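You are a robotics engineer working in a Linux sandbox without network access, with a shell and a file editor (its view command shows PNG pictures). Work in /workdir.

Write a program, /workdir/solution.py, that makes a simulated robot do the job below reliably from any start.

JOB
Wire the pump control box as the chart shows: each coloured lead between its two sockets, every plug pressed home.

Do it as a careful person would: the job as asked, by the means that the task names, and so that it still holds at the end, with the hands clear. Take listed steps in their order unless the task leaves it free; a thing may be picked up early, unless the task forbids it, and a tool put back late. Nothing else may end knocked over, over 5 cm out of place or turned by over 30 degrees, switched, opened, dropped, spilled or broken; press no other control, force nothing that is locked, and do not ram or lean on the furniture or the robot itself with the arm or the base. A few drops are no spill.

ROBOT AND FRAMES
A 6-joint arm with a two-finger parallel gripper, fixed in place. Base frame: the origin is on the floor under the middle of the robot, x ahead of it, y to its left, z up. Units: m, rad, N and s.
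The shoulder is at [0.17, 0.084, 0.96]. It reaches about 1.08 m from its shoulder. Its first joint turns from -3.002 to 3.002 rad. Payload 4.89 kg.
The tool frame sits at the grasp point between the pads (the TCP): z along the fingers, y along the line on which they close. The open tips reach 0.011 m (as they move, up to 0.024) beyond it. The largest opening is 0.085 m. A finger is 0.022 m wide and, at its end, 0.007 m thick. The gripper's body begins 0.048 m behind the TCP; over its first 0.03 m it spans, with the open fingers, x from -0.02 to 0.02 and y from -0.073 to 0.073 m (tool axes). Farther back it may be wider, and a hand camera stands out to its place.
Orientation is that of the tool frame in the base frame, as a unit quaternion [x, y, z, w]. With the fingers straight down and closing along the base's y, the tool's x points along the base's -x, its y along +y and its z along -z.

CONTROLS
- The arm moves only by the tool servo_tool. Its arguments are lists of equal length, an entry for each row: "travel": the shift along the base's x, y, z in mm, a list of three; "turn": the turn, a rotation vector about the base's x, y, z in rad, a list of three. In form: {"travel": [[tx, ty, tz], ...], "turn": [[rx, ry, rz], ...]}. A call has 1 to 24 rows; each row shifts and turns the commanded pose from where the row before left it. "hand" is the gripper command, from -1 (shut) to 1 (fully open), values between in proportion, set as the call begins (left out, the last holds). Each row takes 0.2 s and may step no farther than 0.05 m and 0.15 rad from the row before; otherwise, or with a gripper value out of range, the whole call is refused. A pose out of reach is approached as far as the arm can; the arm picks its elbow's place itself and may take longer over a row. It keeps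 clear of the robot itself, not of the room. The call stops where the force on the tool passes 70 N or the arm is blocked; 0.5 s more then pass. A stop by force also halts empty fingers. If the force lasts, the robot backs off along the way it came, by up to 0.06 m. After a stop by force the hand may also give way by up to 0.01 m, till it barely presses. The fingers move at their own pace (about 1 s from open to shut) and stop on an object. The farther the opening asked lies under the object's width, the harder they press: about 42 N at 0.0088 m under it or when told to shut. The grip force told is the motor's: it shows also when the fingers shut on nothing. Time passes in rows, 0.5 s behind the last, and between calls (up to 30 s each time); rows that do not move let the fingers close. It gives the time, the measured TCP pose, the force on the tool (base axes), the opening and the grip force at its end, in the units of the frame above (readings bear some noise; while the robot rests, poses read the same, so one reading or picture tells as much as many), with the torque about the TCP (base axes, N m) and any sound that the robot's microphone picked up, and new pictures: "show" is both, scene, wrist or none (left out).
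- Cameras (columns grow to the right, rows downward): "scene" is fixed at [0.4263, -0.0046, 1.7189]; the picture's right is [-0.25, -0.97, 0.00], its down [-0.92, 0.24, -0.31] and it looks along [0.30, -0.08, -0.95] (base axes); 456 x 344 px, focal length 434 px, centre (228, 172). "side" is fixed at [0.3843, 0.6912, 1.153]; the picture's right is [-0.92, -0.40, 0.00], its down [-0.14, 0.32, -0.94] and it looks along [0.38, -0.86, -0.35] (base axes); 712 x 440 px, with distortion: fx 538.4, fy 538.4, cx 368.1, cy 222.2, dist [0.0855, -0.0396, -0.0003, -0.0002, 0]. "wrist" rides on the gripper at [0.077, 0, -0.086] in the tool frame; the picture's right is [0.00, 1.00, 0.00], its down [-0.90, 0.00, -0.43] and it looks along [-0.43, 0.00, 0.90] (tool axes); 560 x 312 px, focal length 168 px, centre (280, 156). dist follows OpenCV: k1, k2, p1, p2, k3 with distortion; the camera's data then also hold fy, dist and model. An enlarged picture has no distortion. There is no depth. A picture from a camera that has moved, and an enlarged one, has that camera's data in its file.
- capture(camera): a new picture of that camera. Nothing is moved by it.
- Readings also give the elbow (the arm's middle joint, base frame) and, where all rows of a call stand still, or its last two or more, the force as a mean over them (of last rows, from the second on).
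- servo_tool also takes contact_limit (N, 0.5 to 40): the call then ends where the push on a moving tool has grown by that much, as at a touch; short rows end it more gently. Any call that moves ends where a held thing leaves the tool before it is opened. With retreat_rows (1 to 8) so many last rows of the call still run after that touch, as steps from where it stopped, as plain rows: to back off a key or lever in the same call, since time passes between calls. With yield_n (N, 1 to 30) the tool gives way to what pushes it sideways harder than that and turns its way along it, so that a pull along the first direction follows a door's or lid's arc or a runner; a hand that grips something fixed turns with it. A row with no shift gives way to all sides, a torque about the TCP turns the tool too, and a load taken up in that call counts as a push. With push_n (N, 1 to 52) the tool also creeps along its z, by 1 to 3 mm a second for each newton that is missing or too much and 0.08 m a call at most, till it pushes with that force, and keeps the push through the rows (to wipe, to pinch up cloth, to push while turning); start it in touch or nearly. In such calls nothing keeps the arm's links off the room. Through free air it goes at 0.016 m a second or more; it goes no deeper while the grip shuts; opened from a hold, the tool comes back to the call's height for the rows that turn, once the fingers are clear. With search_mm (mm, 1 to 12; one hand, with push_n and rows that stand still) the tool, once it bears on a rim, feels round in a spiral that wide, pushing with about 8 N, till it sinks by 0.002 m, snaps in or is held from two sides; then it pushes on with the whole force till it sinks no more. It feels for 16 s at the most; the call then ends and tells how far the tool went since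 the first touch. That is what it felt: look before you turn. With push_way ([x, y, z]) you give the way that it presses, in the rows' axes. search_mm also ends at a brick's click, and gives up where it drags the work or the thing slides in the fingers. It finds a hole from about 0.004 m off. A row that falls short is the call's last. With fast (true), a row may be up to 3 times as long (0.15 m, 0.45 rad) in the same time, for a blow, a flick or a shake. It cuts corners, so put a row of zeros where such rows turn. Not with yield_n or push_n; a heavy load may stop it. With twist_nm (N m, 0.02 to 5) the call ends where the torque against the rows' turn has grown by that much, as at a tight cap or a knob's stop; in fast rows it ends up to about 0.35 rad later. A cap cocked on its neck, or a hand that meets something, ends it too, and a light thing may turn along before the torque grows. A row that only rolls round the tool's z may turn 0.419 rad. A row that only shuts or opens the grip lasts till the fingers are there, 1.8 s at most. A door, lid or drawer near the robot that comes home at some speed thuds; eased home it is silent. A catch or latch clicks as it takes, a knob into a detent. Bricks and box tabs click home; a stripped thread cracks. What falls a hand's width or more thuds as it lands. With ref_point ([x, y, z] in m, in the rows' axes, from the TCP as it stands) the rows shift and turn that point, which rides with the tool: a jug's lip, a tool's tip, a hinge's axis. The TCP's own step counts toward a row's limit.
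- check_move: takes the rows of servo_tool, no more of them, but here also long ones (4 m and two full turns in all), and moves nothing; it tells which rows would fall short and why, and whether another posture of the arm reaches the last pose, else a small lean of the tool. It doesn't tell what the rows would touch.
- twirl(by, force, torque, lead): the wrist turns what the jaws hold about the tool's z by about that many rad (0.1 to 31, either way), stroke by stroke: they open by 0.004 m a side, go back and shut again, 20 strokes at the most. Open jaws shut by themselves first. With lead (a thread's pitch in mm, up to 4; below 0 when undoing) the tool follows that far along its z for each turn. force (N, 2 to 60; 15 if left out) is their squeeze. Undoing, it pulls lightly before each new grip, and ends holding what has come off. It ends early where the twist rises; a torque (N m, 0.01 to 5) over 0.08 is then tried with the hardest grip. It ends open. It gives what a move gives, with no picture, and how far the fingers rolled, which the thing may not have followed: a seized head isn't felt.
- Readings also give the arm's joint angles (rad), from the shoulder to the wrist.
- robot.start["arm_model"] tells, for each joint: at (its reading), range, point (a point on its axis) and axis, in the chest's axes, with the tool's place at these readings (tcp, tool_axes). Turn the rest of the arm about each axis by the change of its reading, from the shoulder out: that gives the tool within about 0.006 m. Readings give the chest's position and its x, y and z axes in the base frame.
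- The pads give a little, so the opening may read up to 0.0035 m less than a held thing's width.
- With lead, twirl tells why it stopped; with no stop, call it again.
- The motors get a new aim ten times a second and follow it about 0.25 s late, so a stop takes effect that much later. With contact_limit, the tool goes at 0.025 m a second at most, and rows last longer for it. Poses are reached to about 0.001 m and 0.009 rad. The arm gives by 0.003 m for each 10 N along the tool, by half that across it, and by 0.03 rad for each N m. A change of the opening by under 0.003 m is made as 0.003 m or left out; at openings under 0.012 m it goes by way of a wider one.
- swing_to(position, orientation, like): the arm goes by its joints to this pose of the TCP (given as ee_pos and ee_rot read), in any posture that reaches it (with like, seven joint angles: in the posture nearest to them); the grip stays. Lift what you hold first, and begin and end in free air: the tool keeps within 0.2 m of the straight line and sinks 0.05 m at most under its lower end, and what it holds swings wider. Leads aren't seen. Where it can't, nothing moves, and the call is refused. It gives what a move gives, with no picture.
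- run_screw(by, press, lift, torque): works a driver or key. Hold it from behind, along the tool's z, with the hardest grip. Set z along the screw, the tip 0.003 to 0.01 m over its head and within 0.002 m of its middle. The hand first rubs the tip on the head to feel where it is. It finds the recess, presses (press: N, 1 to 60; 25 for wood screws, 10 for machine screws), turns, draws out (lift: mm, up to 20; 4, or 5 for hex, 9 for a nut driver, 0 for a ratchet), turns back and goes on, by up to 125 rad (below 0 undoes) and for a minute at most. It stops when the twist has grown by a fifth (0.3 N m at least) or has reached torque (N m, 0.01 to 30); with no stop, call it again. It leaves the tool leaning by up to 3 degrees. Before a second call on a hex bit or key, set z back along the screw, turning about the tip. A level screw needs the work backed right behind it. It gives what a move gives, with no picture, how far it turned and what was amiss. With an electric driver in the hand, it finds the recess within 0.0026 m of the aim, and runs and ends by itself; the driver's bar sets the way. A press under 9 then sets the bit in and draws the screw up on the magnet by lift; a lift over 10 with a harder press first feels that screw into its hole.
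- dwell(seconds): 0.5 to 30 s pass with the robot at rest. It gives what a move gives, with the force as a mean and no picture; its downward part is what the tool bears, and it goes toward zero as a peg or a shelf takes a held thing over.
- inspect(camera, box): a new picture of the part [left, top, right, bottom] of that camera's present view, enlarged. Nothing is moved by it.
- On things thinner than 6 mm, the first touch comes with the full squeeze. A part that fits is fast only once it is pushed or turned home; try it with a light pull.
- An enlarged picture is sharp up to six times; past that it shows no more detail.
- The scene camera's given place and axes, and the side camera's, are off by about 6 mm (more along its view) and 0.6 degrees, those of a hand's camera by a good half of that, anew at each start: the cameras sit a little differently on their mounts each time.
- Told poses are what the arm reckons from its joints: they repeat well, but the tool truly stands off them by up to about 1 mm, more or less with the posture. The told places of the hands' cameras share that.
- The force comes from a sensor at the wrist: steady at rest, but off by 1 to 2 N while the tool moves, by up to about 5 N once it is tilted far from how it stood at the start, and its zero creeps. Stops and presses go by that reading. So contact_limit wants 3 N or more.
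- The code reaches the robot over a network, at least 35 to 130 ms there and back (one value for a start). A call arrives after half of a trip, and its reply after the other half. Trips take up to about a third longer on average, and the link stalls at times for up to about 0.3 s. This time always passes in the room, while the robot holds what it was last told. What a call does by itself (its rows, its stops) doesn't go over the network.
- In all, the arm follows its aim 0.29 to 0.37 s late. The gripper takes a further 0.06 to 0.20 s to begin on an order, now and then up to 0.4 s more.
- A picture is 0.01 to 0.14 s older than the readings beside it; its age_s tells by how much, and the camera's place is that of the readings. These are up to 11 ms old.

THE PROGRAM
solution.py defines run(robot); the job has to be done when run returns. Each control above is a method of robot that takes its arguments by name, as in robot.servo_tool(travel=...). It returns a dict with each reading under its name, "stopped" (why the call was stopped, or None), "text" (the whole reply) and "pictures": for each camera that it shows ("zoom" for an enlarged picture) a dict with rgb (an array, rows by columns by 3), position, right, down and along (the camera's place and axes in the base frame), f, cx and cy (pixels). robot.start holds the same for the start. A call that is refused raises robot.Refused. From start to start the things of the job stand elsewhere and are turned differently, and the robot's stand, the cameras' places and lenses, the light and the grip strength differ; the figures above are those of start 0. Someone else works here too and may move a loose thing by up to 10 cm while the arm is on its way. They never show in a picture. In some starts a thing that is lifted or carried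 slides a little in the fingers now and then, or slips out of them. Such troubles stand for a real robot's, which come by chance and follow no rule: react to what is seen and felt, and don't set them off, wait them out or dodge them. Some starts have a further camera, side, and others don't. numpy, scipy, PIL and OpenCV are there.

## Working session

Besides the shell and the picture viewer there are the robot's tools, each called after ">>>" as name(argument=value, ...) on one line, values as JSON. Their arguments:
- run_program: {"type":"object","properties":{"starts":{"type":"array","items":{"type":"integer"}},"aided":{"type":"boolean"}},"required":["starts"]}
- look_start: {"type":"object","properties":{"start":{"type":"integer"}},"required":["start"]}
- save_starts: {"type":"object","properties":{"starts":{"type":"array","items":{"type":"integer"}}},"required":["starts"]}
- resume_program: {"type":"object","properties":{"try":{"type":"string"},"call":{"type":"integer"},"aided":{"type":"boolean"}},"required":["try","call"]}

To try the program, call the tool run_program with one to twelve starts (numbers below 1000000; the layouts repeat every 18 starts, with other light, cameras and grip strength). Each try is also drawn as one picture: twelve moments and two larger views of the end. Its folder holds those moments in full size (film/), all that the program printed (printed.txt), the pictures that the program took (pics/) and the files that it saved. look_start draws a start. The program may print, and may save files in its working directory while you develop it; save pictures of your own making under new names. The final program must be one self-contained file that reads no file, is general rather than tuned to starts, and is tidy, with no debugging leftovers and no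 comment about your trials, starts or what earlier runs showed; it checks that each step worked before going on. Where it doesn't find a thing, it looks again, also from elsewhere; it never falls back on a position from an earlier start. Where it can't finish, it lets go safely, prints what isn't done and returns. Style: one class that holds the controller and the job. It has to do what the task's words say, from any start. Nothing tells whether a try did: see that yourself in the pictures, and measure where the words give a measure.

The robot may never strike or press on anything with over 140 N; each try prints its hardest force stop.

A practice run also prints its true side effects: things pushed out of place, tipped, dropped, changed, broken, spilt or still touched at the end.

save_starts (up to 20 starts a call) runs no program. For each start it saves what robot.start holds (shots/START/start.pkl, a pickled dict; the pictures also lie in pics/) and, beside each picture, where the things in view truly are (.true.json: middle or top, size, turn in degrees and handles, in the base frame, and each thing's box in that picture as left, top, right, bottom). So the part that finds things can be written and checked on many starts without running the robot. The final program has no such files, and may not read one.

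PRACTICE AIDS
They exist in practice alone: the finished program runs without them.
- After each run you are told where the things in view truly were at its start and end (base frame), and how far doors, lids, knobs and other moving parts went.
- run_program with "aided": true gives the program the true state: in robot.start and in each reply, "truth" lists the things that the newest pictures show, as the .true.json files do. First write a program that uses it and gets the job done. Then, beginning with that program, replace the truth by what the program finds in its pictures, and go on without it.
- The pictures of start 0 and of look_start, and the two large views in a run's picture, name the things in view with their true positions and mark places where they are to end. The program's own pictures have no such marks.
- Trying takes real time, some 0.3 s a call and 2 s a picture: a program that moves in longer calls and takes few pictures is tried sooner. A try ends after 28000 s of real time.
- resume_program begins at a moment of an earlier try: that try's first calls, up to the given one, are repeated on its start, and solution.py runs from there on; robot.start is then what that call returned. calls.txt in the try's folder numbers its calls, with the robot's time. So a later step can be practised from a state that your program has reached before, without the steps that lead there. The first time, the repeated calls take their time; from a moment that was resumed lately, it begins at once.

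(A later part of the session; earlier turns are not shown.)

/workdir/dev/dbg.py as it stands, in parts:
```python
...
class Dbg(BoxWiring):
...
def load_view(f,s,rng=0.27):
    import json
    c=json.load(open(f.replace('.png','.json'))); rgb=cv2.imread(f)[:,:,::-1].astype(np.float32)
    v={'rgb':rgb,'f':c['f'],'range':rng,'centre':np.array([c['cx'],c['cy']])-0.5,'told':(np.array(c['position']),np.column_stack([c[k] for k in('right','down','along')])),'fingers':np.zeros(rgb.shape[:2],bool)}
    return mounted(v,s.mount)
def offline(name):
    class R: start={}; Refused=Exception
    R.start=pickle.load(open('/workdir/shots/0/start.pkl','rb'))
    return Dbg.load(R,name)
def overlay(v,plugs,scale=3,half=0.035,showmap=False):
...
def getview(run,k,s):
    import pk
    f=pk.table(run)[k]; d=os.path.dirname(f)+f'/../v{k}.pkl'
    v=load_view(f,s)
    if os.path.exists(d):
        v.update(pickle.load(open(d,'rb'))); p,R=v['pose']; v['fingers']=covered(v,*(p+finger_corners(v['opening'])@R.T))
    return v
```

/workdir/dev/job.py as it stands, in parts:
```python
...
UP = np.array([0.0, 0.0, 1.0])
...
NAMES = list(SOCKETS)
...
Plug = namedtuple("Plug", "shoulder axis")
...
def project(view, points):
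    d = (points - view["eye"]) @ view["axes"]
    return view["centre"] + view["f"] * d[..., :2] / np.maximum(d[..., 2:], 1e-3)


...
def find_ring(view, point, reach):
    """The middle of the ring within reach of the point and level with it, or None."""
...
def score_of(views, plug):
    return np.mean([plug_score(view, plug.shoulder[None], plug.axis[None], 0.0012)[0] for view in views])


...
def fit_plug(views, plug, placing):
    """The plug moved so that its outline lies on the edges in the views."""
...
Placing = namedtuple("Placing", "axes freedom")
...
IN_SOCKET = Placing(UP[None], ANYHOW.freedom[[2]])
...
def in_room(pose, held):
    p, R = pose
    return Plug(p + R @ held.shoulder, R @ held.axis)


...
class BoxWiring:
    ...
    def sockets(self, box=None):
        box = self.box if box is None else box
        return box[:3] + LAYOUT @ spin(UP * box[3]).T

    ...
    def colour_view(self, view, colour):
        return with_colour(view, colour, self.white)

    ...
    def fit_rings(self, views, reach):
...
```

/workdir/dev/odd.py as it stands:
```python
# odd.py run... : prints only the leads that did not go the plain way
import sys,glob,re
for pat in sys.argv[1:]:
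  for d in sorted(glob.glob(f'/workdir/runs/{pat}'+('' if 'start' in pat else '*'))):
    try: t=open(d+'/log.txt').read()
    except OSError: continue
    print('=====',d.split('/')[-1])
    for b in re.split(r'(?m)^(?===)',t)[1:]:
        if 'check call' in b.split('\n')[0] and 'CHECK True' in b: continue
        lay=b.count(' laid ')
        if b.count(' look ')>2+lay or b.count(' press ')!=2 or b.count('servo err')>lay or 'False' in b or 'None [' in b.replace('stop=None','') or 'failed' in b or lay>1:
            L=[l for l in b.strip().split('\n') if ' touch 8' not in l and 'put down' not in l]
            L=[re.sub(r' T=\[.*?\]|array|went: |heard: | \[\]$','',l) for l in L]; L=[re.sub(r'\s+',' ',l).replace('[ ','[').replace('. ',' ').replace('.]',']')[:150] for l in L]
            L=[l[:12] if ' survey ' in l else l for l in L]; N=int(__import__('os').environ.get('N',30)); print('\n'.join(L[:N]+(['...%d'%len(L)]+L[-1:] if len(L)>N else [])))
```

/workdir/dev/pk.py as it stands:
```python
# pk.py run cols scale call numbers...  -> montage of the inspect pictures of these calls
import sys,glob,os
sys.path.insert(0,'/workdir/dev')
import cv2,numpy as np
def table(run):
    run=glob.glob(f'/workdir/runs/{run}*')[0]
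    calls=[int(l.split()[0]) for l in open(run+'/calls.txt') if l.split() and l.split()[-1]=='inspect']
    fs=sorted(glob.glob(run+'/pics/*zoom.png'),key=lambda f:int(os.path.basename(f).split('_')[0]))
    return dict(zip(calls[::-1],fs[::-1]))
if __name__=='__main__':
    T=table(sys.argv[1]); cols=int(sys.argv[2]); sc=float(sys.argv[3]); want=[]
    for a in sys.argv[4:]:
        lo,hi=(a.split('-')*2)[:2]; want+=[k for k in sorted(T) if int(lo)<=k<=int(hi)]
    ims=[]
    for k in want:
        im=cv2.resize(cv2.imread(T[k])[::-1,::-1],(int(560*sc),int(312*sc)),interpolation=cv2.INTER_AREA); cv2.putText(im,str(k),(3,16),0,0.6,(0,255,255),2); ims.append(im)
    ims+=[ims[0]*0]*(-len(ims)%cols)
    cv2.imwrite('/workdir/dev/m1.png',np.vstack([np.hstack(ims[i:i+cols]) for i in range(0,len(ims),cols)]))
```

```bash
cd /workdir; N=45 python3 dev/odd.py 027_start23 | cut -c1-170 | head -120
```

```text
===== 027_start23
== 027_start23_red call 84
#88 look red [9 254 -36] (70, 50) ['1.06 (-3 240 -36|-0.14 0.99 0.00)', '1.05 (39 246 -36|-0.15 0.99 0.00)']
#93 take True [-3 240 -36] 35 8 6.0 0.0119
#98 partner (([8., -31., -30]), ([-0.12, -0.15, 0.98]))
 seat switch OUT 0 spot [60 -27 0]
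#103 servo err 10.6 t=194.8 at=[52.6 24.2 22.1] F=[0.3, 0.3, -0.3] open=0.0119 stop=TOUCH
#105 press 22 199.7 [53 24 11.6] 22.3
#112 press 22 209.9 [57 23.4 6.5] 21.5
#118 press 22 219.4 [49.6 23.7 11.2] 21.3
#125 press 22 230.0 [61.5 23.7 11.4] 22.1
#132 press 22 240.7 [45.2 24.3 10.7] 21.1
#139 press 22 251.6 [66.4 23.9 10.4] 21.4
#146 press 22 277.3 [47.3 22.9 8.9] 21.3
#154 servo err 23.7 t=295.2 at=[59.9 238.9 -35.3] F=[-0.2, 1.3, 2.3] open=0.0119 stop=TOUCH
#156 laid (60 240 -36|-0.50 0.87 0.00) -1.0
#160 look red [54 250 -36] (70, 50) ['1.06 (59 239 -36|-0.52 0.85 0.00)', '1.05 (122 320 -36|-0.95 0.32 0.00)']
#165 take True [122 320 -36] 35 72 5.9 0.0119
#171 partner (([0., 32., -32]), ([0.07, 0.22, 0.97]))
 seat overload IN 0 spot [54 27 0]
#178 press 22 348.9 [54.2 -24.5 2.4] 20.7 ['snap']
#186 look red [54 27 22] (22, 13) ['1.00 (41 24 9|0.27 -0.03 0.96)']
#191 take True [41 24 9] 35 5 5.6 0.0129
 seat switch OUT 0 spot [54 27 0]
#196 press 22 378.5 [54.5 23.9 -2.8] 20.5 ['snap']
#205 rise True red:0.0 red:0.0
DONE red True 390.4
== 027_start23_brown call 205
#209 look brown [113 168 -36] (70, 50) ['0.98 (97 161 -36|0.31 0.95 0.00)', '0.90 (137 148 -36|0.30 0.95 0.00)']
#214 take True [97 161 -36] 75 -18 5.8 0.0119
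#218 servo err 27.1 t=420.0 at=[100.4 199.7 -35.2] F=[0.0, 1.3, 1.6] open=0.0119 stop=TOUCH
#220 laid (100 200 -36|-0.50 0.87 0.00) -1.0
#224 look brown [94 210 -36] (70, 50) ['0.97 (100 203 -36|-0.61 0.79 0.00)']
#229 take True [100 203 -36] 35 38 5.4 0.0119
#234 partner (([8., -28., -28]), ([-0.27, -0.12, 0.96]))
 seat mains L 0 spot [54 60 0]
#241 press 22 469.9 [52.3 115.7 1.8] 21.8 ['snap']
#250 look brown [54 60 22] (22, 13) ['0.95 (59 64 10|-0.02 0.13 0.99)']
#255 take True [59 64 10] 35 -1 5.7 0.0125
 seat switch IN 0 spot [54 60 0]
#260 press 22 499.2 [53.7 61.3 9.1] 23.4
#267 press 22 509.5 [59 62.7 10.2] 22.1
#274 press 22 520.1 [50.3 61.5 9.5] 21.1
#281 press 22 530.8 [62.7 62.4 8.7] 22.1
#288 press 22 541.5 [46 62.5 9.5] 23.0
#295 press 22 552.4 [66.7 61.7 7.9] 22.0
#302 press 22 577.1 [57.5 61.9 3.1] 22.7
#307 servo err 75.7 t=583.0 at=[57.6 61.9 5.7] F=[0.5, 0.8, 1.5] open=0.0119 stop=TOUCH
#313 look brown [53 62 12] (22, 13) ['1.00 (54 64 10|0.10 0.14 0.98)']
#318 take True [54 64 10] 35 -6 5.9 0.0129
 seat switch IN 0 spot [54 60 0]
#323 press 22 609.9 [54.8 61.4 5.4] 22.2
#329 press 22 619.1 [57.7 61.3 8.8] 22.4
#336 press 22 629.6 [51.2 60.7 9 ] 22.8
#343 press 22 640.2 [62.2 62.3 8.1] 21.2
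#350 press 22 650.9 [45.3 62.3 9.6] 21.5
#357 press 22 661.7 [66.3 61.3 8 ] 21.7
#364 press 22 680.9 [55.1 62 1.3] 19.1
#369 servo err 75.5 t=686.6 at=[55.1 62.2 4.5] F=[1.0, 0.6, -1.6] open=0.0119 stop=TOUCH
#375 look brown [53 62 12] (22, 13) ['1.00 (54 63 10|0.06 0.14 0.99)']
#380 take True [54 63 10] 35 -4 6.3 0.0125
 seat switch IN 0 spot [54 60 0]
#385 press 22 712.8 [54.6 61.6 0.4] 19.0 ['snap']
#394 rise True bro:0.2 bro:0.3
DONE brown True 726.4
== 027_start23_blue call 456
#460 look blue [-20 179 -36] (70, 50)
#469 survey 
#473 look blue [5 76 6] (70, 55) ['0.66 (17 80 -10|-0.59 0.13 0.80)']
#477 look blue [5 76 6] (38, 26)
#481 look blue [105 50 -36] (70, 55)
#485 look blue [105 50 -36] (38, 26)
#489 look blue [10 81 -1] (22, 13)
#493 look blue [10 81 -1] (62, 45) ['0.60 (-0 86 -29|0.99 0.13 -0.00)']
#501 survey 
#505 look blue [6 76 6] (70, 55) ['0.67 (15 83 -5|-0.67 -0.05 0.74)']
#509 look blue [6 76 6] (38, 26)
#513 look blue [7 82 4] (22, 13)
#517 look blue [7 82 4] (62, 45) ['0.65 (29 86 -21|-1.00 0.00 0.08)']
#525 survey 
#529 look blue [5 76 6] (70, 55) ['0.70 (17 90 -10|0.23 -0.88 -0.42)']
#533 look blue [5 76 6] (38, 26)
#537 look blue [106 49 -36] (70, 55)
#541 look blue [106 49 -36] (38, 26)
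#545 look blue [19 80 -15] (22, 13)
#549 look blue [19 80 -15] (62, 45) ['0.58 (-2 88 -22|0.95 0.01 -0.31)']
#557 survey 
#561 look blue [5 79 6] (70, 55) ['0.60 (-3 85 -17|0.99 0.12 -0.10)']
#565 look blue [5 79 6] (38, 26)
#569 look blue [106 51 -36] (70, 55)
#573 look blue [106 51 -36] (38, 26)
#577 look blue [9 86 -18] (22, 13)
#581 look blue [9 86 -18] (62, 45) ['0.58 (14 79 -7|-0.50 0.02 0.87)']
#589 survey 
#593 look blue [5 75 6] (70, 55) ['0.67 (15 83 -6|-0.63 -0.05 0.77)']
#597 look blue [5 75 6] (38, 26)
#601 look blue [106 51 -36] (70, 55)
#605 look blue [106 51 -36] (38, 26)
#609 look blue [88 72 6] (70, 55)
#613 look blue [88 72 6] (38, 26)
#617 look blue [8 82 4] (22, 13)
#621 look blue [8 82 4] (62, 45) ['0.63 (28 86 -21|-1.00 0.00 0.04)']
#629 survey 
#633 look blue [5 83 6] (70, 55) ['0.65 (26 67 -31|-0.32 0.47 0.82)']
#637 look blue [5 83 6] (38, 26)
#641 look blue [106 51 -36] (70, 55)
#645 look blue [106 51 -36] (38, 26)
#649 look blue [22 73 -21] (22, 13)
#653 look blue [22 73 -21] (62, 45) ['0.60 (-2 89 -20|0.96 0.02 -0.29)']
#661 survey 
...78
DONE blue False 1386.4
== 027_start23_blue call 933
#937 look blue [9 80 -6] (22, 13)
#941 look blue [9 80 -6] (62, 45) ['0.54 (22 91 -18|-0.34 -0.79 0.50)']
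#950 survey 
#954 look blue [5 76 6] (70, 55) ['0.66 (17 91 -11|0.21 -0.90 -0.38)']
#958 look blue [5 76 6] (38, 26)
#962 look blue [106 51 -36] (70, 55)
#966 look blue [106 51 -36] (38, 26)
```

```bash
cd /workdir; N=34 python3 dev/odd.py 027_start19 027_start20 027_start21 | cut -c1-170
```

```text
===== 027_start19
== 027_start19_red call 71
#75 look red [64 176 -36] (70, 50) ['1.06 (91 161 -36|0.05 1.00 0.00)', '1.01 (49 163 -36|0.05 1.00 0.00)']
#80 take True [91 161 -36] 45 -3 5.7 0.012
#85 partner (([9., 30., -30]), ([-0.08, 0.19, 0.98]))
 seat overload IN 0 spot [57 27 0]
#92 press 22 161.6 [52.8 -23.9 1.5] 21.8 ['snap']
#101 look red [57 27 22] (22, 13) ['0.99 (44 31 11|0.22 -0.18 0.96)']
#106 take True [44 31 11] 35 3 6.1 0.0123
 seat switch OUT 0 spot [57 27 0]
#111 press 22 189.6 [53.5 24.2 5.2] 21.0
#112 press 30 191.9 [53.3 24.3 0.9] 30.8 ['snap']
#133 rise True red:1.3 red:0.6 red:1.2 red:0.6
DONE red True 218.2
== 027_start19_blue call 262
#266 look blue [-43 283 -36] (70, 50) ['1.06 (-69 264 -36|-0.24 0.97 0.00)', '1.06 (-28 274 -36|-0.23 0.97 0.00)']
#271 take True [-69 264 -36] 35 14 5.6 0.012
#276 partner (([12., -30., -34]), ([-0.12, -0.17, 0.98]))
 seat mains N -30 spot [-24 48 0]
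#283 press 22 490.0 [-5.1 116.1 1.3] 22.7 ['snap']
#291 look blue [-24 48 22] (22, 13)
#295 look blue [-24 48 22] (62, 45) ['0.78 (-10 83 -26|-0.10 -0.18 0.98)']
#295 FREE blue mains N
#299 look blue [-5 116 12] (22, 13) ['1.00 (-6 116 2|0.02 -0.01 1.00)']
#304 take True [-6 116 2] 35 -85 5.9 0.0127
#305 servo err 0.5 t=522.9 at=[-5.2 117 72.1] F=[-0.4, 0.1, 0.0] open=0.0127 stop=None ['pop']
#313 partner None
 seat mains N -90 spot [-15 30 0]
#320 press 22 554.9 [-4.9 116.7 1.9] 21.4 ['snap']
#328 look blue [-15 30 22] (22, 13)
#332 look blue [-15 30 22] (62, 45) ['0.78 (-12 84 -26|-0.16 -0.20 0.97)']
#332 FREE blue mains N
#336 look blue [-5 116 12] (22, 13) ['1.00 (-6 116 2|0.02 -0.03 1.00)']
#341 take True [-6 116 2] 35 -82 5.9 0.0123
#342 servo err 0.5 t=588.8 at=[-6 116.7 71.3] F=[0.1, -0.1, -0.5] open=0.0123 stop=None ['pop']
#346 partner (([30., -17., -38]), ([-0.1 , -0.12, 0.99]))
 seat mains N -75 spot [-36 30 0]
#353 press 22 614.4 [-5.6 116.4 1.8] 22.2 ['snap']
#361 look blue [-36 30 22] (22, 13) ['1.00 (-32 45 11|0.15 0.32 0.93)']
#366 take True [-32 45 11] 35 -7 5.4 0.0127
 seat capacitor A 0 spot [-36 30 0]
#371 press 22 642.6 [-27 46.1 1.9] 21.0 ['snap']
#391 rise True blu:1.1 blu:0.3 blu:1.1 blu:0.5
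DONE blue True 668.3
===== 027_start20
== 027_start20_brown call 150
#154 look brown [158 236 -36] (70, 50) ['0.99 (143 223 -36|0.05 1.00 0.00)', '0.95 (185 220 -36|0.06 1.00 0.00)']
#159 take False [143 223 -36] 105 -3 0.0255
#163 look brown [158 234 -36] (70, 50) ['0.96 (184 220 -36|0.06 1.00 0.00)', '0.88 (143 223 -36|0.06 1.00 0.00)']
#168 take True [143 223 -36] 90 -3 3.1 0.0125
#172 servo err 28.3 t=305.0 at=[99.2 201.1 -34.7] F=[-0.4, 0.9, 0.4] open=0.0125 stop=TOUCH
#174 laid (100 200 -36|-0.50 0.87 0.00) -1.0
#178 look brown [94 210 -36] (70, 50) ['1.00 (99 203 -36|-0.60 0.80 0.00)', '0.94 (149 283 -36|-0.96 0.27 0.00)']
#183 take True [99 203 -36] 35 37 5.4 0.012
#188 partner (([30., -28., -39]), ([-0.1 , -0.11, 0.99]))
 seat mains L -30 spot [54 60 0]
#195 press 22 353.0 [55.3 113.9 5.7] 20.4
#196 press 30 355.3 [55.2 114.2 -1.6] 29.8
#211 FREE brown mains L
#211 rise False bro:inf bro:inf
#215 look brown [51 116 12] (22, 13) ['0.94 (56 114 5|0.75 -0.23 0.62)', '0.93 (57 60 4|0.51 -0.20 0.84)']
#220 take True [57 60 4] 35 -67 5.3 0.0125
#225 partner (([-17., 27., -30]), ([-0.24, 0.12, 0.96]))
 seat switch IN 0 spot [51 117 0]
#232 press 22 411.6 [53.8 61.6 -0.6] 21.3 ['snap']
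#241 look brown [51 117 22] (22, 13) ['1.00 (30 115 9|-0.27 -0.34 0.90)']
#246 take True [30 115 9] 35 -56 5.2 0.012
 seat mains L -15 spot [51 117 0]
#251 press 22 440.7 [52.1 116.1 0 ] 22.4 ['snap']
#260 rise True bro:0.4 bro:0.3
DONE brown True 450.9
== 027_start20_purple call 356
#360 look purple [-169 -108 -36] (70, 50) ['1.06 (-152 -101 -36|-0.31 -0.95 0.00)', '1.06 (-192 -88 -36|-0.31 -0.95 0.00)']
#365 take True [-192 -88 -36] 35 -18 5.6 0.012
#371 partner (([55., -13., -122]), ([-0.12, -0.22, 0.97]))
 seat motor MAIN 90 spot [-177 -69 -42]
#378 press 22 666.8 [-25.6 -117.2 10.7] 22.0
#384 press 22 675.1 [-25.8 -113.8 1.3] 12.0 ['snap']
#392 look purple [-177 -69 -20] (70, 50) ['0.99 (-149 -71 -34|0.67 0.27 0.69)']
#397 take True [-149 -71 -34] 35 -18 5.3 0.0127
 seat capacitor B 0 spot [-177 -69 -42]
#402 press 22 704.7 [-26.3 0.1 -0.5] 20.6 ['snap']
#410 rise True pur:0.3 pur:0.2
DONE purple True 714.9
== 027_start20_green call 410
#414 look green [-191 227 -36] (70, 50) ['1.04 (-201 211 -36|-0.29 0.96 0.00)', '0.96 (-161 223 -36|-0.29 0.96 0.00)']
#419 take True [-201 211 -36] 35 17 5.5 0.012
#425 partner (([46., 31., -226]), ([-0.04, 0.06, 1 ]))
 seat motor E 75 spot [-174 -27 -42]
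#432 press 22 764.9 [-67.6 -116.4 0.8] 20.1 ['snap']
#440 look green [-174 -27 -20] (70, 50) ['1.06 (-169 31 -36|0.07 -1.00 0.00)']
#444 servo err 2.1 t=784.1 at=[-165.8 3.3 -16.5] F=[-1.5, -2.0, 0.5] open=0.0247 stop=TOUCH
#445 take True [-169 31 -36] 45 4 3.6 0.012
 seat mains E -75 spot [-174 -27 -42]
#450 press 22 797.1 [-60 115.5 0.7] 22.5 ['snap']
#458 rise True gre:0.6 gre:0.9
DONE green True 808.1
===== 027_start21
== 027_start21_blue call 227
#231 look blue [-30 220 -36] (70, 50) ['1.06 (-58 206 -36|-0.03 1.00 0.00)', '1.06 (-16 207 -36|-0.03 1.00 0.00)']
#236 take True [-58 206 -36] 35 2 5.9 0.0119
#241 partner (([16., -30., -35]), ([-0.12, -0.14, 0.98]))
 seat mains N -45 spot [-27 48 0]
#248 press 22 436.5 [-4.7 115.7 1.4] 21.5 ['snap']
#254 travel failed [-147.2 -10.6 113.1] -1
#256 look blue [-27 48 22] (22, 13) ['1.00 (-29 53 9|0.05 0.28 0.96)']
#261 take True [-29 53 9] 35 -1 5.6 0.0129
 seat capacitor A 0 spot [-27 48 0]
#266 press 22 464.0 [-27.1 45.7 -0.2] 21.1 ['snap']
#274 rise True blu:0.2 blu:0.2
DONE blue True 473.9
```

```bash
cd /workdir; ls runs/027_start23/film; grep -n "call \|DONE" runs/027_start23/log.txt; sed -n '/_orange call/,/_blue call/p' runs/027_start23/log.txt | cut -c1-200; sed -n '/_black call/,/_red call/p' runs/027_start23/log.txt | cut -c1-200
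```

```text
00_0s.png
01_57s.png
02_142s.png
03_236s.png
04_390s.png
05_755s.png
06_935s.png
07_1277s.png
08_1577s.png
09_1943s.png
10_2653s.png
11_2829s.png
2:== 027_start23_black call 21
20:DONE black True 151.7
21:== 027_start23_red call 84
56:DONE red True 390.4
57:== 027_start23_brown call 205
113:DONE brown True 726.4
114:== 027_start23_orange call 394
132:DONE orange True 846.6
133:== 027_start23_blue call 456
210:DONE blue False 1386.4
211:== 027_start23_purple call 806
224:DONE purple True 1483.9
225:== 027_start23_green call 855
238:DONE green True 1579.5
239:== 027_start23_check call 903
241:== 027_start23_blue call 933
319:DONE blue False 2175.7
320:== 027_start23_check call 1290
322:== 027_start23_blue call 1320
400:DONE blue False 2765.6
401:== 027_start23_check call 1677
== 027_start23_orange call 394
#398 look orange [  68. -203.  -36.] (70, 50) ['1.04 (51 -199 -36|0.49 -0.87 0.00)', '1.01 (87 -178 -36|0.50 -0.87 0.00)']
#403  take True [  51. -199.  -36.] 75 30 5.9 0.0119
#407    servo err 27.0 t=756.5 at=[  59.7 -200.4  -35.2] F=[0.7, 1.2, 0.9] T=[-0.15, 0.09, 0.03] open=0.0119 stop=TOUCH []
#409 put down t=760.5 at=[  59.6 -255.2   13.3] F=[0.7, 0.8, -0.4] T=[-0.1, 0.1, 0.03] open=0.0251 stop=None []
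#409  laid (60 -200 -36|-0.00 -1.00 0.00) 1.0
#413 look orange [  60. -212.  -36.] (70, 50) ['1.02 (60 -202 -36|-0.13 -0.99 0.00)']
#418  take True [  60. -202.  -36.] 35 -8 5.0 0.0119
#423  partner (array([ 35.,  27., -54.]), array([-0.  ,  0.07,  1.  ])) []
  seat motor START 75 spot [-21. -48.   0.]
#429  touch 8  804.4 [  16.9 -116.2    6.6] 6.4 []
#430  press 22  806.9 [  17.1 -116.2    0.7] 21.5 ['heard: snap']
#438 look orange [-21. -48.  22.] (22, 13) ['0.90 (-24 -56 9|0.26 -0.06 0.96)']
#443  take True [-24. -56.   9.] 35 -3 5.7 0.0125
  seat capacitor C 0 spot [-21. -48.   0.]
#447  touch 8  833.4 [-27.2 -45.8   6.6] 7.0 []
#448  press 22  835.8 [-26.3 -46.1  -0.7] 20.7 ['heard: snap']
#456  rise True ora:0.2 ora:0.2
DONE orange True 846.6
== 027_start23_blue call 456
== 027_start23_black call 21
#25 look black [ 176. -116.  -36.] (70, 50) ['1.06 (178 -104 -36|-0.02 -1.00 0.00)', '1.06 (220 -104 -36|-0.01 -1.00 0.00)']
#31  take True [ 178. -104.  -36.] 75 -1 5.8 0.0119
#35    servo err 27.1 t=63.1 at=[  60.  -299.3  -35.3] F=[1.0, 0.2, 1.2] T=[-0.04, 0.07, 0.01] open=0.0119 stop=TOUCH []
#37 put down t=67.2 at=[  31.8 -347.1   13.3] F=[0.8, 1.0, -0.3] T=[-0.13, 0.11, 0.01] open=0.0251 stop=None []
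#37  laid (60 -300 -36|-0.50 -0.86 0.00) 1.0
#41 look black [  54. -310.  -36.] (70, 50) ['1.06 (59 -301 -36|-0.57 -0.82 0.00)']
#46  take True [  59. -301.  -36.] 35 -35 5.3 0.0119
#51  partner (array([  9.,  27., -29.]), array([-0.07,  0.21,  0.98])) []
  seat motor COM 15 spot [ 54. -60.   0.]
#57  touch 8  110.3 [  58.3 -116.8    7.9] 7.9 []
#58  press 22  112.7 [  59.  -116.6    0.9] 22.0 ['heard: snap']
#66 look black [ 54. -60.  22.] (22, 13) ['0.95 (56 -69 10|-0.08 -0.06 0.99)']
#71  take True [ 56. -69.  10.] 35 -5 6.0 0.0129
  seat overload OUT 0 spot [ 54. -60.   0.]
#75  touch 8  139.0 [ 53.  -62.4   7.3] 7.5 []
#76  press 22  141.4 [ 53.9 -62.4   0.1] 21.1 ['heard: snap']
#84  rise True bla:0.1 bla:-0.2
DONE black True 151.7
== 027_start23_red call 84
```

View /workdir/runs/027_start23/film.png

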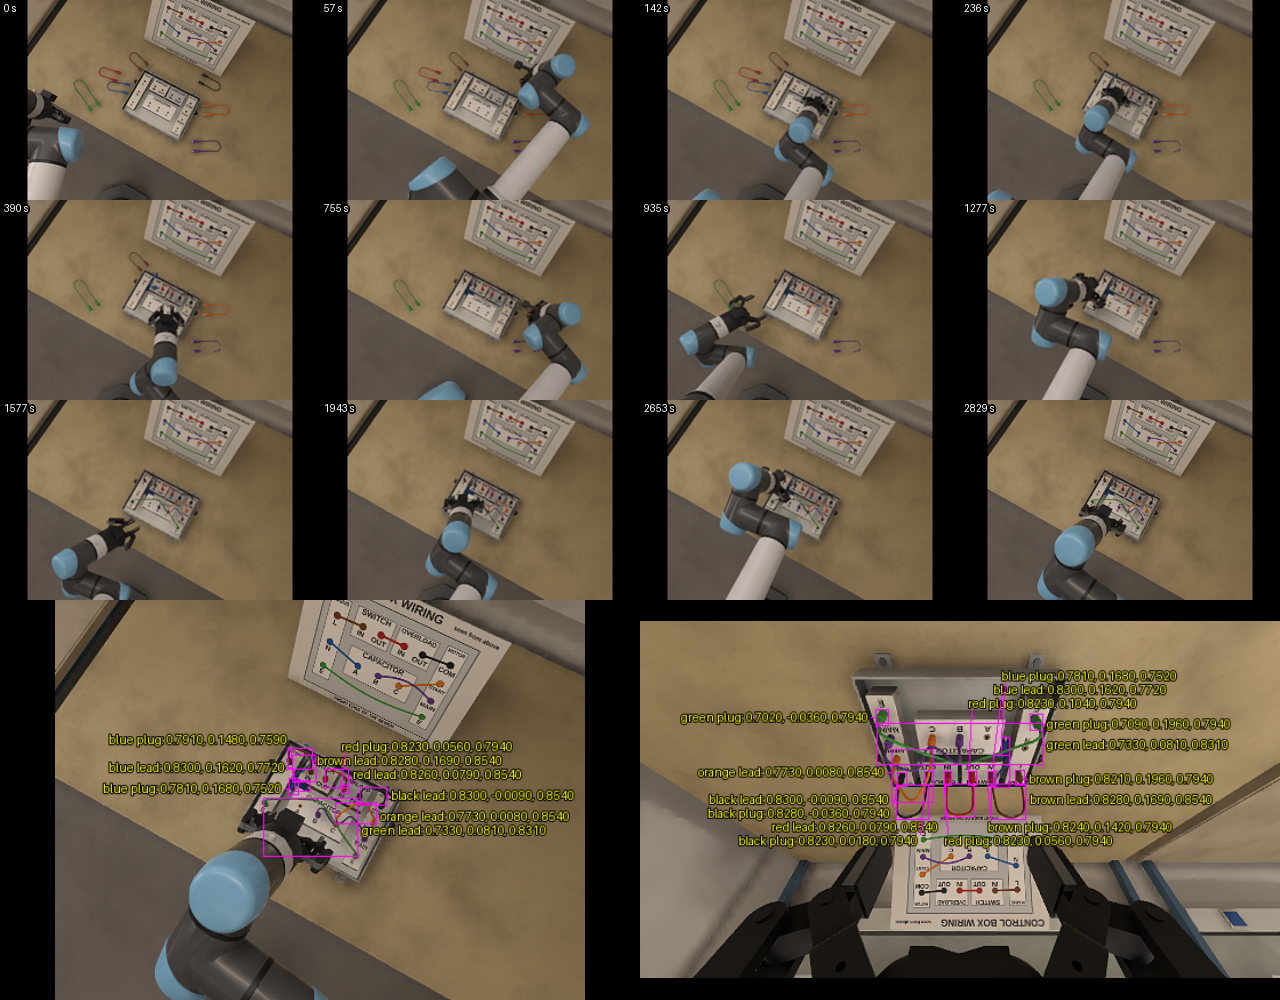

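```bash
cd /workdir; python3 dev/pk.py 027_start23 3 0.75 85-100 157-172; sed -n 21,56p runs/027_start23/log.txt | grep -n "touch\|put down" | cut -c1-120
```

```text
7:#104  touch 8  197.2 [52.9 24.1 11.7] 8.2 []
9:#111  touch 8  207.5 [57.  23.6  8.8] 6.6 []
11:#117  touch 8  217.0 [49.2 24.1 11.4] 7.9 []
13:#124  touch 8  227.5 [61.2 23.7 11.5] 7.8 []
15:#131  touch 8  238.2 [44.8 24.3 11. ] 8.2 []
17:#138  touch 8  249.1 [65.7 23.7 11. ] 7.9 []
19:#145  touch 8 {'search_mm': 6} 274.9 [46.6 22.3  9.3] 9.7 ['went: [-0.0058, -0.002, -0.0012]']
22:#156 put down t=299.1 at=[ 25.8 299.9   1.2] F=[0.4, 1.6, 0.7] T=[-0.05, 0.0, -0.15] open=0.0251 stop=None []
28:#177  touch 8  346.5 [ 52.8 -24.1   9.7] 7.1 []
33:#195  touch 8  376.1 [53.4 23.8  5.2] 7.2 []
```

View /workdir/dev/m1.png

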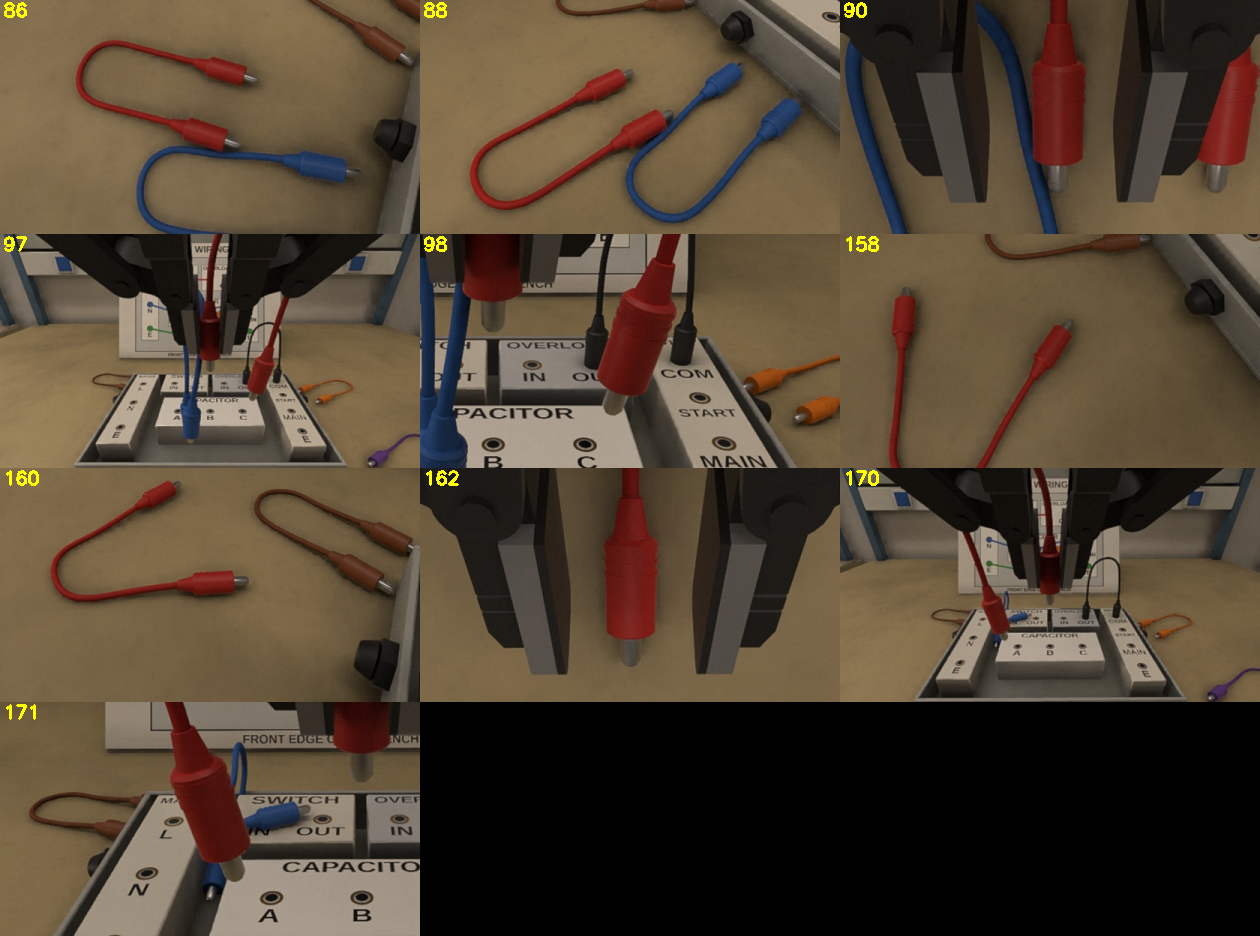

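```bash
cd /workdir; head -5 runs/026_start18/calls.txt; awk '{print $1,$2,$3,$4}' runs/026_start18/calls.txt | sed -n '395,520p' | awk '{printf "%s:%s:%s  ", $1,$2,substr($NF,1,4)} END{print ""}'
```

```text
1 1.1 s servo_tool
2 3.2 s servo_tool
3 3.3 s inspect
4 5.6 s servo_tool
5 5.7 s inspect
395:662.7:insp  396:665.0:serv  397:665.0:insp  398:666.9:serv  399:666.9:insp  400:670.8:serv  401:670.9:insp  402:674.0:serv  403:674.1:insp  404:675.9:serv  405:676.0:insp  406:679.9:serv  407:679.9:insp  408:682.3:serv  409:682.3:insp  410:684.1:serv  411:684.2:insp  412:689.3:serv  413:689.4:insp  414:691.6:serv  415:691.7:insp  416:693.5:serv  417:693.6:insp  418:699.5:serv  419:699.6:insp  420:703.2:serv  421:703.3:insp  422:710.5:serv  423:711.6:serv  424:711.7:insp  425:713.6:serv  426:714.7:serv  427:716.0:serv  428:717.1:serv  429:722.0:serv  430:723.4:serv  431:725.7:serv  432:728.0:serv  433:728.9:serv  434:729.8:serv  435:730.7:serv  436:731.6:serv  437:732.7:serv  438:735.0:serv  439:737.3:serv  440:738.2:serv  441:739.1:serv  442:740.0:serv  443:740.9:serv  444:742.2:serv  445:744.5:serv  446:746.8:serv  447:747.7:serv  448:748.6:serv  449:749.5:serv  450:750.4:serv  451:751.8:serv  452:754.1:serv  453:756.4:serv  454:757.4:serv  455:758.2:serv  456:759.2:serv  457:760.1:serv  458:761.6:serv  459:763.9:serv  460:766.2:serv  461:767.1:serv  462:768.0:serv  463:769.0:serv  464:769.9:serv  465:771.5:serv  466:773.9:serv  467:776.2:serv  468:777.1:serv  469:778.0:serv  470:778.9:serv  471:780.3:serv  472:798.4:serv  473:800.7:serv  474:801.6:serv  475:802.5:serv  476:803.4:serv  477:804.3:serv  478:806.1:serv  479:807.4:serv  480:809.4:serv  481:811.2:serv  482:812.5:serv  483:814.2:serv  484:815.4:serv  485:817.0:serv  486:820.3:serv  487:820.3:insp  488:823.8:serv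  489:823.9:insp  490:827.4:serv  491:827.4:insp  492:831.0:serv  493:831.1:insp  494:834.8:serv  495:834.8:insp  496:837.2:serv  497:837.3:insp  498:844.3:serv  499:845.2:serv  500:845.2:insp  501:847.1:serv  502:848.1:serv  503:849.5:serv  504:850.8:serv  505:856.2:serv  506:859.8:dwel  507:859.8:insp  508:860.4:insp  509:860.8:insp  510:861.2:insp  511:865.4:dwel  512:865.4:insp  513:865.9:insp  514:866.4:insp  515:866.8:insp  516:869.2:serv  517:872.8:dwel  518:875.3:serv  519:876.2:serv  520:877.6:serv  
```

```bash
cd /workdir; python3 dev/pk.py 026_start18 4 0.56 385-424 487-500
```

```text
(no output)
```

View /workdir/dev/m1.png

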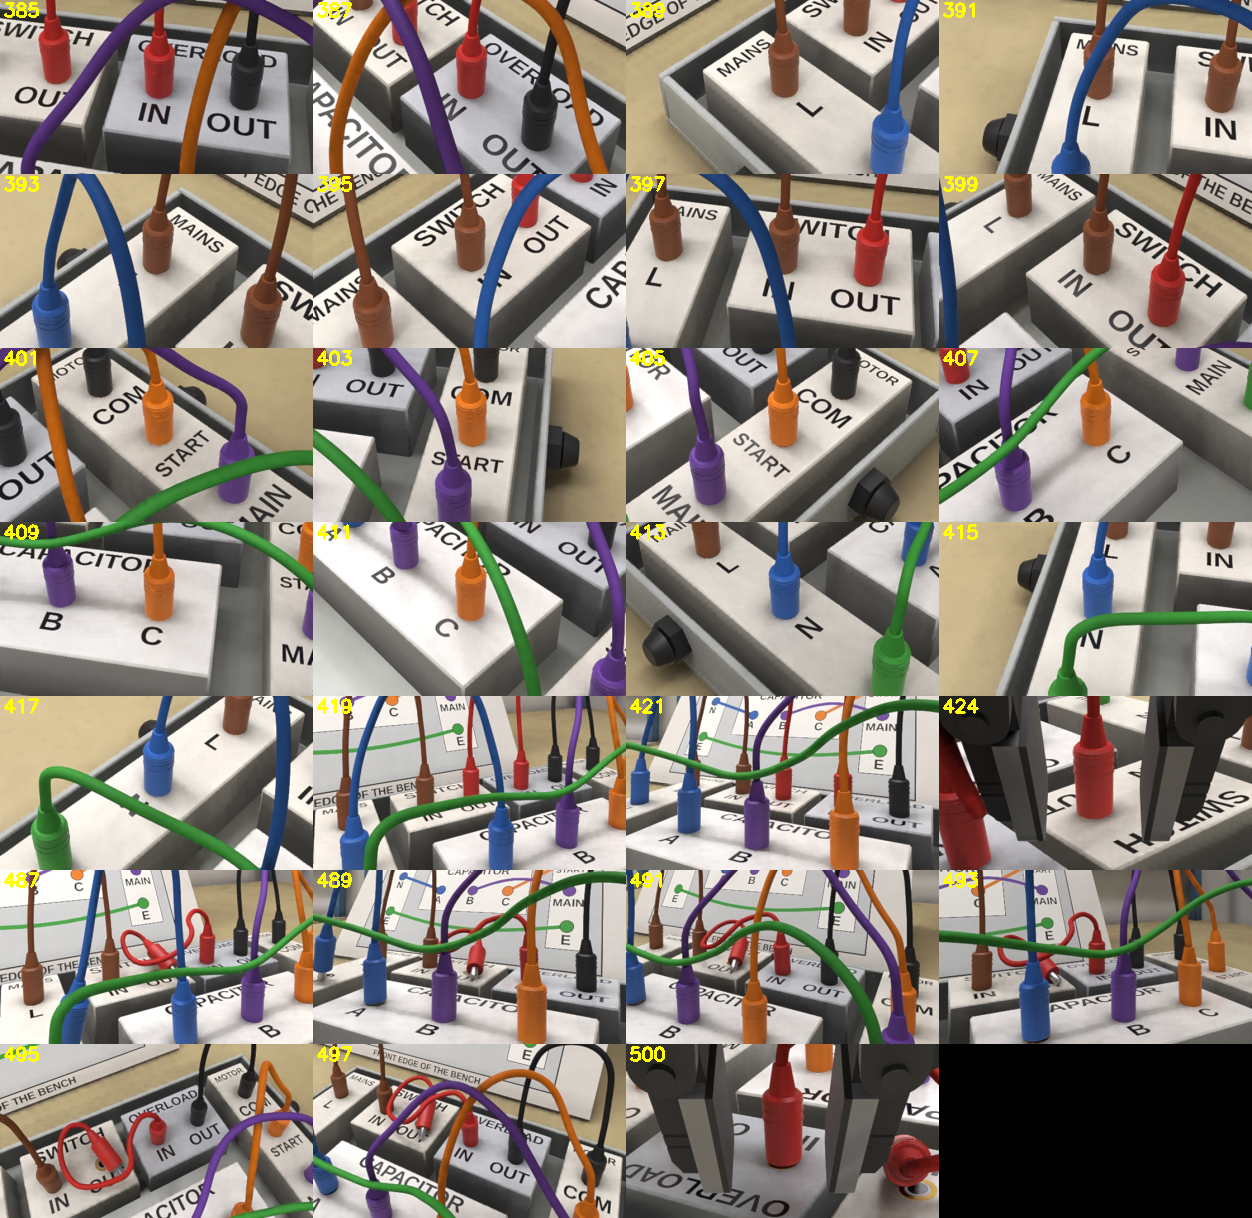

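```bash
cd /workdir; cat > dev/t21.py <<'E'
from dbg import *
import pk
T=pk.table('026_start18'); ks=sorted(T); print(ks[:12], ks[-40:])
s=offline('027_start18_black'); s.mount=np.zeros(6)
views=[load_view(T[k],s) for k in ks[2:6]]
for v in views: v['range']=0.25
print(s.fit_rings(views,0.012),s.fit_rings(views,0.004),s.mount,s.box)
def verdict(k,c,sock):
    v=s.colour_view(load_view(T[k],s,0.25),c); p=s.sockets()[sock]
    pl=fit_plug([v],Plug(p,UP),IN_SOCKET)
    return k,round((pl.shoulder[2]-p[2])*1000,1),round(score_of([v],pl),2),find_ring(v,p,0.002) is not None
for k in ks:
    if 350<k<388:
        v=load_view(T[k],s); 
        c=(s.sockets()-v['eye'])@v['axes']; sock=np.argmin(np.linalg.norm(project(v,s.sockets())-[280,156],axis=1))
        col=[c for c in s.wiring if sock in s.wiring[c]][0]
        print(NAMES[sock],verdict(k,col,sock))
for k in ks[-40:]:
        v=load_view(T[k],s); 
        sock=np.argmin(np.linalg.norm(project(v,s.sockets())-[280,156],axis=1))
        col=[c for c in s.wiring if sock in s.wiring[c]][0]
        print(NAMES[sock],verdict(k,col,sock),end='; ')
E
cd dev; python3 t21.py
```

```text
[3, 5, 7, 9, 11, 13, 15, 16, 18, 20, 21, 23] [745, 747, 761, 763, 765, 767, 769, 771, 773, 775, 777, 779, 781, 783, 785, 787, 789, 791, 793, 795, 797, 799, 801, 803, 805, 807, 809, 811, 813, 815, 817, 819, 821, 823, 825, 827, 829, 831, 833, 835]
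True True [ 0.      0.0001  0.0027  0.0016  0.0019 -0.0007] [ 0.7205 -0.0695  0.7822 -0.0029]
capacitor B (355, np.float64(1.3), np.float32(0.88), False)
capacitor B (357, np.float64(0.6), np.float32(0.87), False)
switch OUT (359, np.float64(1.8), np.float32(0.71), False)
overload IN (361, np.float64(2.2), np.float32(0.41), False)
overload IN (363, np.float64(1.7), np.float32(0.61), False)
overload OUT (365, np.float64(0.3), np.float32(0.94), False)
overload OUT (367, np.float64(0.4), np.float32(0.9), False)
overload OUT (369, np.float64(0.5), np.float32(0.72), False)
motor COM (371, np.float64(0.8), np.float32(0.33), False)
motor COM (373, np.float64(1.2), np.float32(1.0), False)
motor COM (375, np.float64(0.8), np.float32(0.91), False)
switch OUT (377, np.float64(0.0), np.float32(0.51), False)
switch OUT (379, np.float64(0.3), np.float32(1.0), False)
switch OUT (381, np.float64(-0.3), np.float32(0.67), True)
overload IN (383, np.float64(0.3), np.float32(0.96), False)
overload IN (385, np.float64(0.4), np.float32(1.0), False)
overload IN (387, np.float64(0.3), np.float32(1.0), False)
mains N (745, np.float64(0.0), np.float32(0.0), True); capacitor A (747, np.float64(0.1), np.float32(0.21), False); switch IN (761, np.float64(0.6), np.float32(0.63), False); mains L (763, np.float64(3.3), np.float32(0.76), False); switch OUT (765, np.float64(2.0), np.float32(0.54), False); overload IN (767, np.float64(1.8), np.float32(0.52), False); overload IN (769, np.float64(1.4), np.float32(0.64), False); overload OUT (771, np.float64(0.8), np.float32(0.93), False); overload OUT (773, np.float64(0.4), np.float32(0.99), False); overload OUT (775, np.float64(0.1), np.float32(0.92), False); motor COM (777, np.float64(0.8), np.float32(0.13), False); motor COM (779, np.float64(0.9), np.float32(1.0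), False); motor COM (781, np.float64(1.3), np.float32(0.91), False); switch OUT (783, np.float64(0.0), np.float32(0.89), False); switch OUT (785, np.float64(0.1), np.float32(0.59), False); switch OUT (787, np.float64(0.8), np.float32(0.78), False); overload IN (789, np.float64(0.5), np.float32(0.67), False); overload IN (791, np.float64(0.0), np.float32(0.44), False); overload IN (793, np.float64(0.6), np.float32(0.87), False); mains L (795, np.float64(0.4), np.float32(0.97), False); mains L (797, np.float64(0.2), np.float32(0.63), False); mains L (799, np.float64(0.1), np.float32(0.96), False); switch IN (801, np.float64(-0.0), np.float32(0.7), False); switch IN (803, np.float64(0.0), np.float32(0.87), False); switch IN (805, np.float64(0.8), np.float32(0.91), False); motor START (807, np.float64(0.3), np.float32(0.9), False); motor START (809, np.float64(0.6), np.float32(0.93), False); motor START (811, np.float64(0.5), np.float32(0.84), False); capacitor C (813, np.float64(0.7), np.float32(0.76), False); capacitor C (815, np.float64(0.5), np.float32(0.8), False); capacitor C (817, np.float64(0.4), np.float32(0.71), False); mains N (819, np.float64(-0.8), np.float32(1.0), False); mains N (821, np.float64(2.3), np.float32(0.9), False); mains N (823, np.float64(-0.3), np.float32(1.0), False); capacitor A (825, np.float64(0.5), np.float32(0.79), False); capacitor A (827, np.float64(0.2), np.float32(0.92), False); capacitor A (829, np.float64(0.3), np.float32(0.59), False); mains E (831, np.float64(-0.1), np.float32(1.0), False); mains E (833, np.float64(-0.3), np.float32(1.0), False); mains E (835, np.float64(-0.2), np.float32(1.0), False); 
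```

```bash
cd /workdir; cat > dev/t22.py <<'E'
# for all partner pictures: fit of the held plug with 3 freedoms, next to the seating outcome
from dbg import *
import pk,glob,re
IN_HAND=lambda R: Placing(None,np.array([[*(R[:,0]*0.003),0,0,0],[*(R[:,2]*0.003),0,0,0],[0,0,0,0,0,0]]))
rows=[];ims=[]
for d in sorted(glob.glob('/workdir/runs/02[457]_start*')):
    run=os.path.basename(d); L=open(d+'/log.txt').read().split('\n'); s=offline(run+'_black'); T=pk.table(run); col=None
    for i,l in enumerate(L):
        if l.startswith('=='): col=l.split()[1].split('_')[-1]
        if ' partner ' not in l: continue
        n=int(l.split()[0][1:]); k=n
        while k-1 in T: k-=1
        nxt=[x for x in L[i+1:i+5] if ' touch ' in x or ' press ' in x][:2]
        v=getview(run,k,s)
        if v['held'] is None: continue
        v=s.colour_view(v,col); pl=in_room(v['pose'],v['held']); R=v['pose'][1]
        v['map']=np.where(np.isnan(v['map']),np.nan,v['map'])
        fr=np.array([[*(R[:,0]*0.004),0,0,0],[*(R[:,2]*0.004),0,0,0],[0,0,0,*(np.cross(R[:,1],pl.axis)*0.15)]])
        ok='snap' in ''.join(nxt)
        px=project(v,pl.shoulder)
        if not ok or len(ims)<3:
            v['range']=np.linalg.norm(pl.shoulder-v['eye'])
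            im=overlay(v,[pl],scale=2,half=0.028)[::-1,::-1].copy(); cv2.putText(im,f'{run[1:3]}s{run[9:]} {k} {ok}',(3,16),0,0.55,(0,255,255),2); ims.append(im)
            print(run,k,col,ok,re.sub(r'array|\s+',' ',l)[:70],[re.search(r'\[.*?\]',x).group(0) for x in nxt])
ims+=[ims[0]*0]*(-len(ims)%4)
cv2.imwrite('m1.png',np.vstack([np.hstack(ims[i:i+4]) for i in range(0,len(ims),4)]))
E
cd dev; python3 t22.py
```

```text
024_start11 35 black True #36 partner ( ([ 17., 32., -29.]),  ([-0.39, 0.1 , 0.92])) [] ['[  58.1 -116.8    5.5]', '[  58.2 -117.2   -1.1]']
024_start11 82 red True #83 partner ( ([ 9., -30., -30.]),  ([-0.12, -0.17, 0.98])) [] ['[53.3 23.2  8.2]', '[53.6 22.7  1.1]']
024_start11 145 brown True #146 partner ( ([ 12., -28., -30.]),  ([-0.2 , -0.15, 0.97])) [] ['[ 51.2 115.1   7.6]', '[ 51.5 114.9   1.7]']
025_start15 35 black False #36 partner ( ([ 27., 29., -38.]),  ([-0.04, 0.18, 0.98])) [] ['[  57.8 -116.     9.7]', '[  58.6 -116.     9.5]']
025_start15 101 black False #102 partner ( ([ 13., -35., -39.]),  ([ 0.29, -0.11, 0.95])) [] ['[ 52.5 -62.6  10.4]', '[ 54.9 -62.4   9.7]']
025_start9 261 brown False #262 partner ( ([ 17., -29., -34.]),  ([ 0.28, -0.22, 0.93])) [] ['[ 51.8 116.4   8.5]', '[ 54.1 116.    2.9]']
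027_start20 187 brown False #188 partner ( ([ 30., -28., -39.]),  ([-0.1 , -0.11, 0.99])) [] ['[ 52.  115.3   9.2]', '[ 55.3 113.9   5.7]']
027_start20 370 purple False #371 partner ( ([ 55., -13., -122.]),  ([-0.12, -0.22, 0.97])) [] ['[ -25.9 -117.1   10.8]', '[ -25.6 -117.2   10.7]']
027_start23 97 red False #98 partner ( ([ 8., -31., -30.]),  ([-0.12, -0.15, 0.98])) [] ['[52.9 24.1 11.7]', '[53.  24.  11.6]']
```

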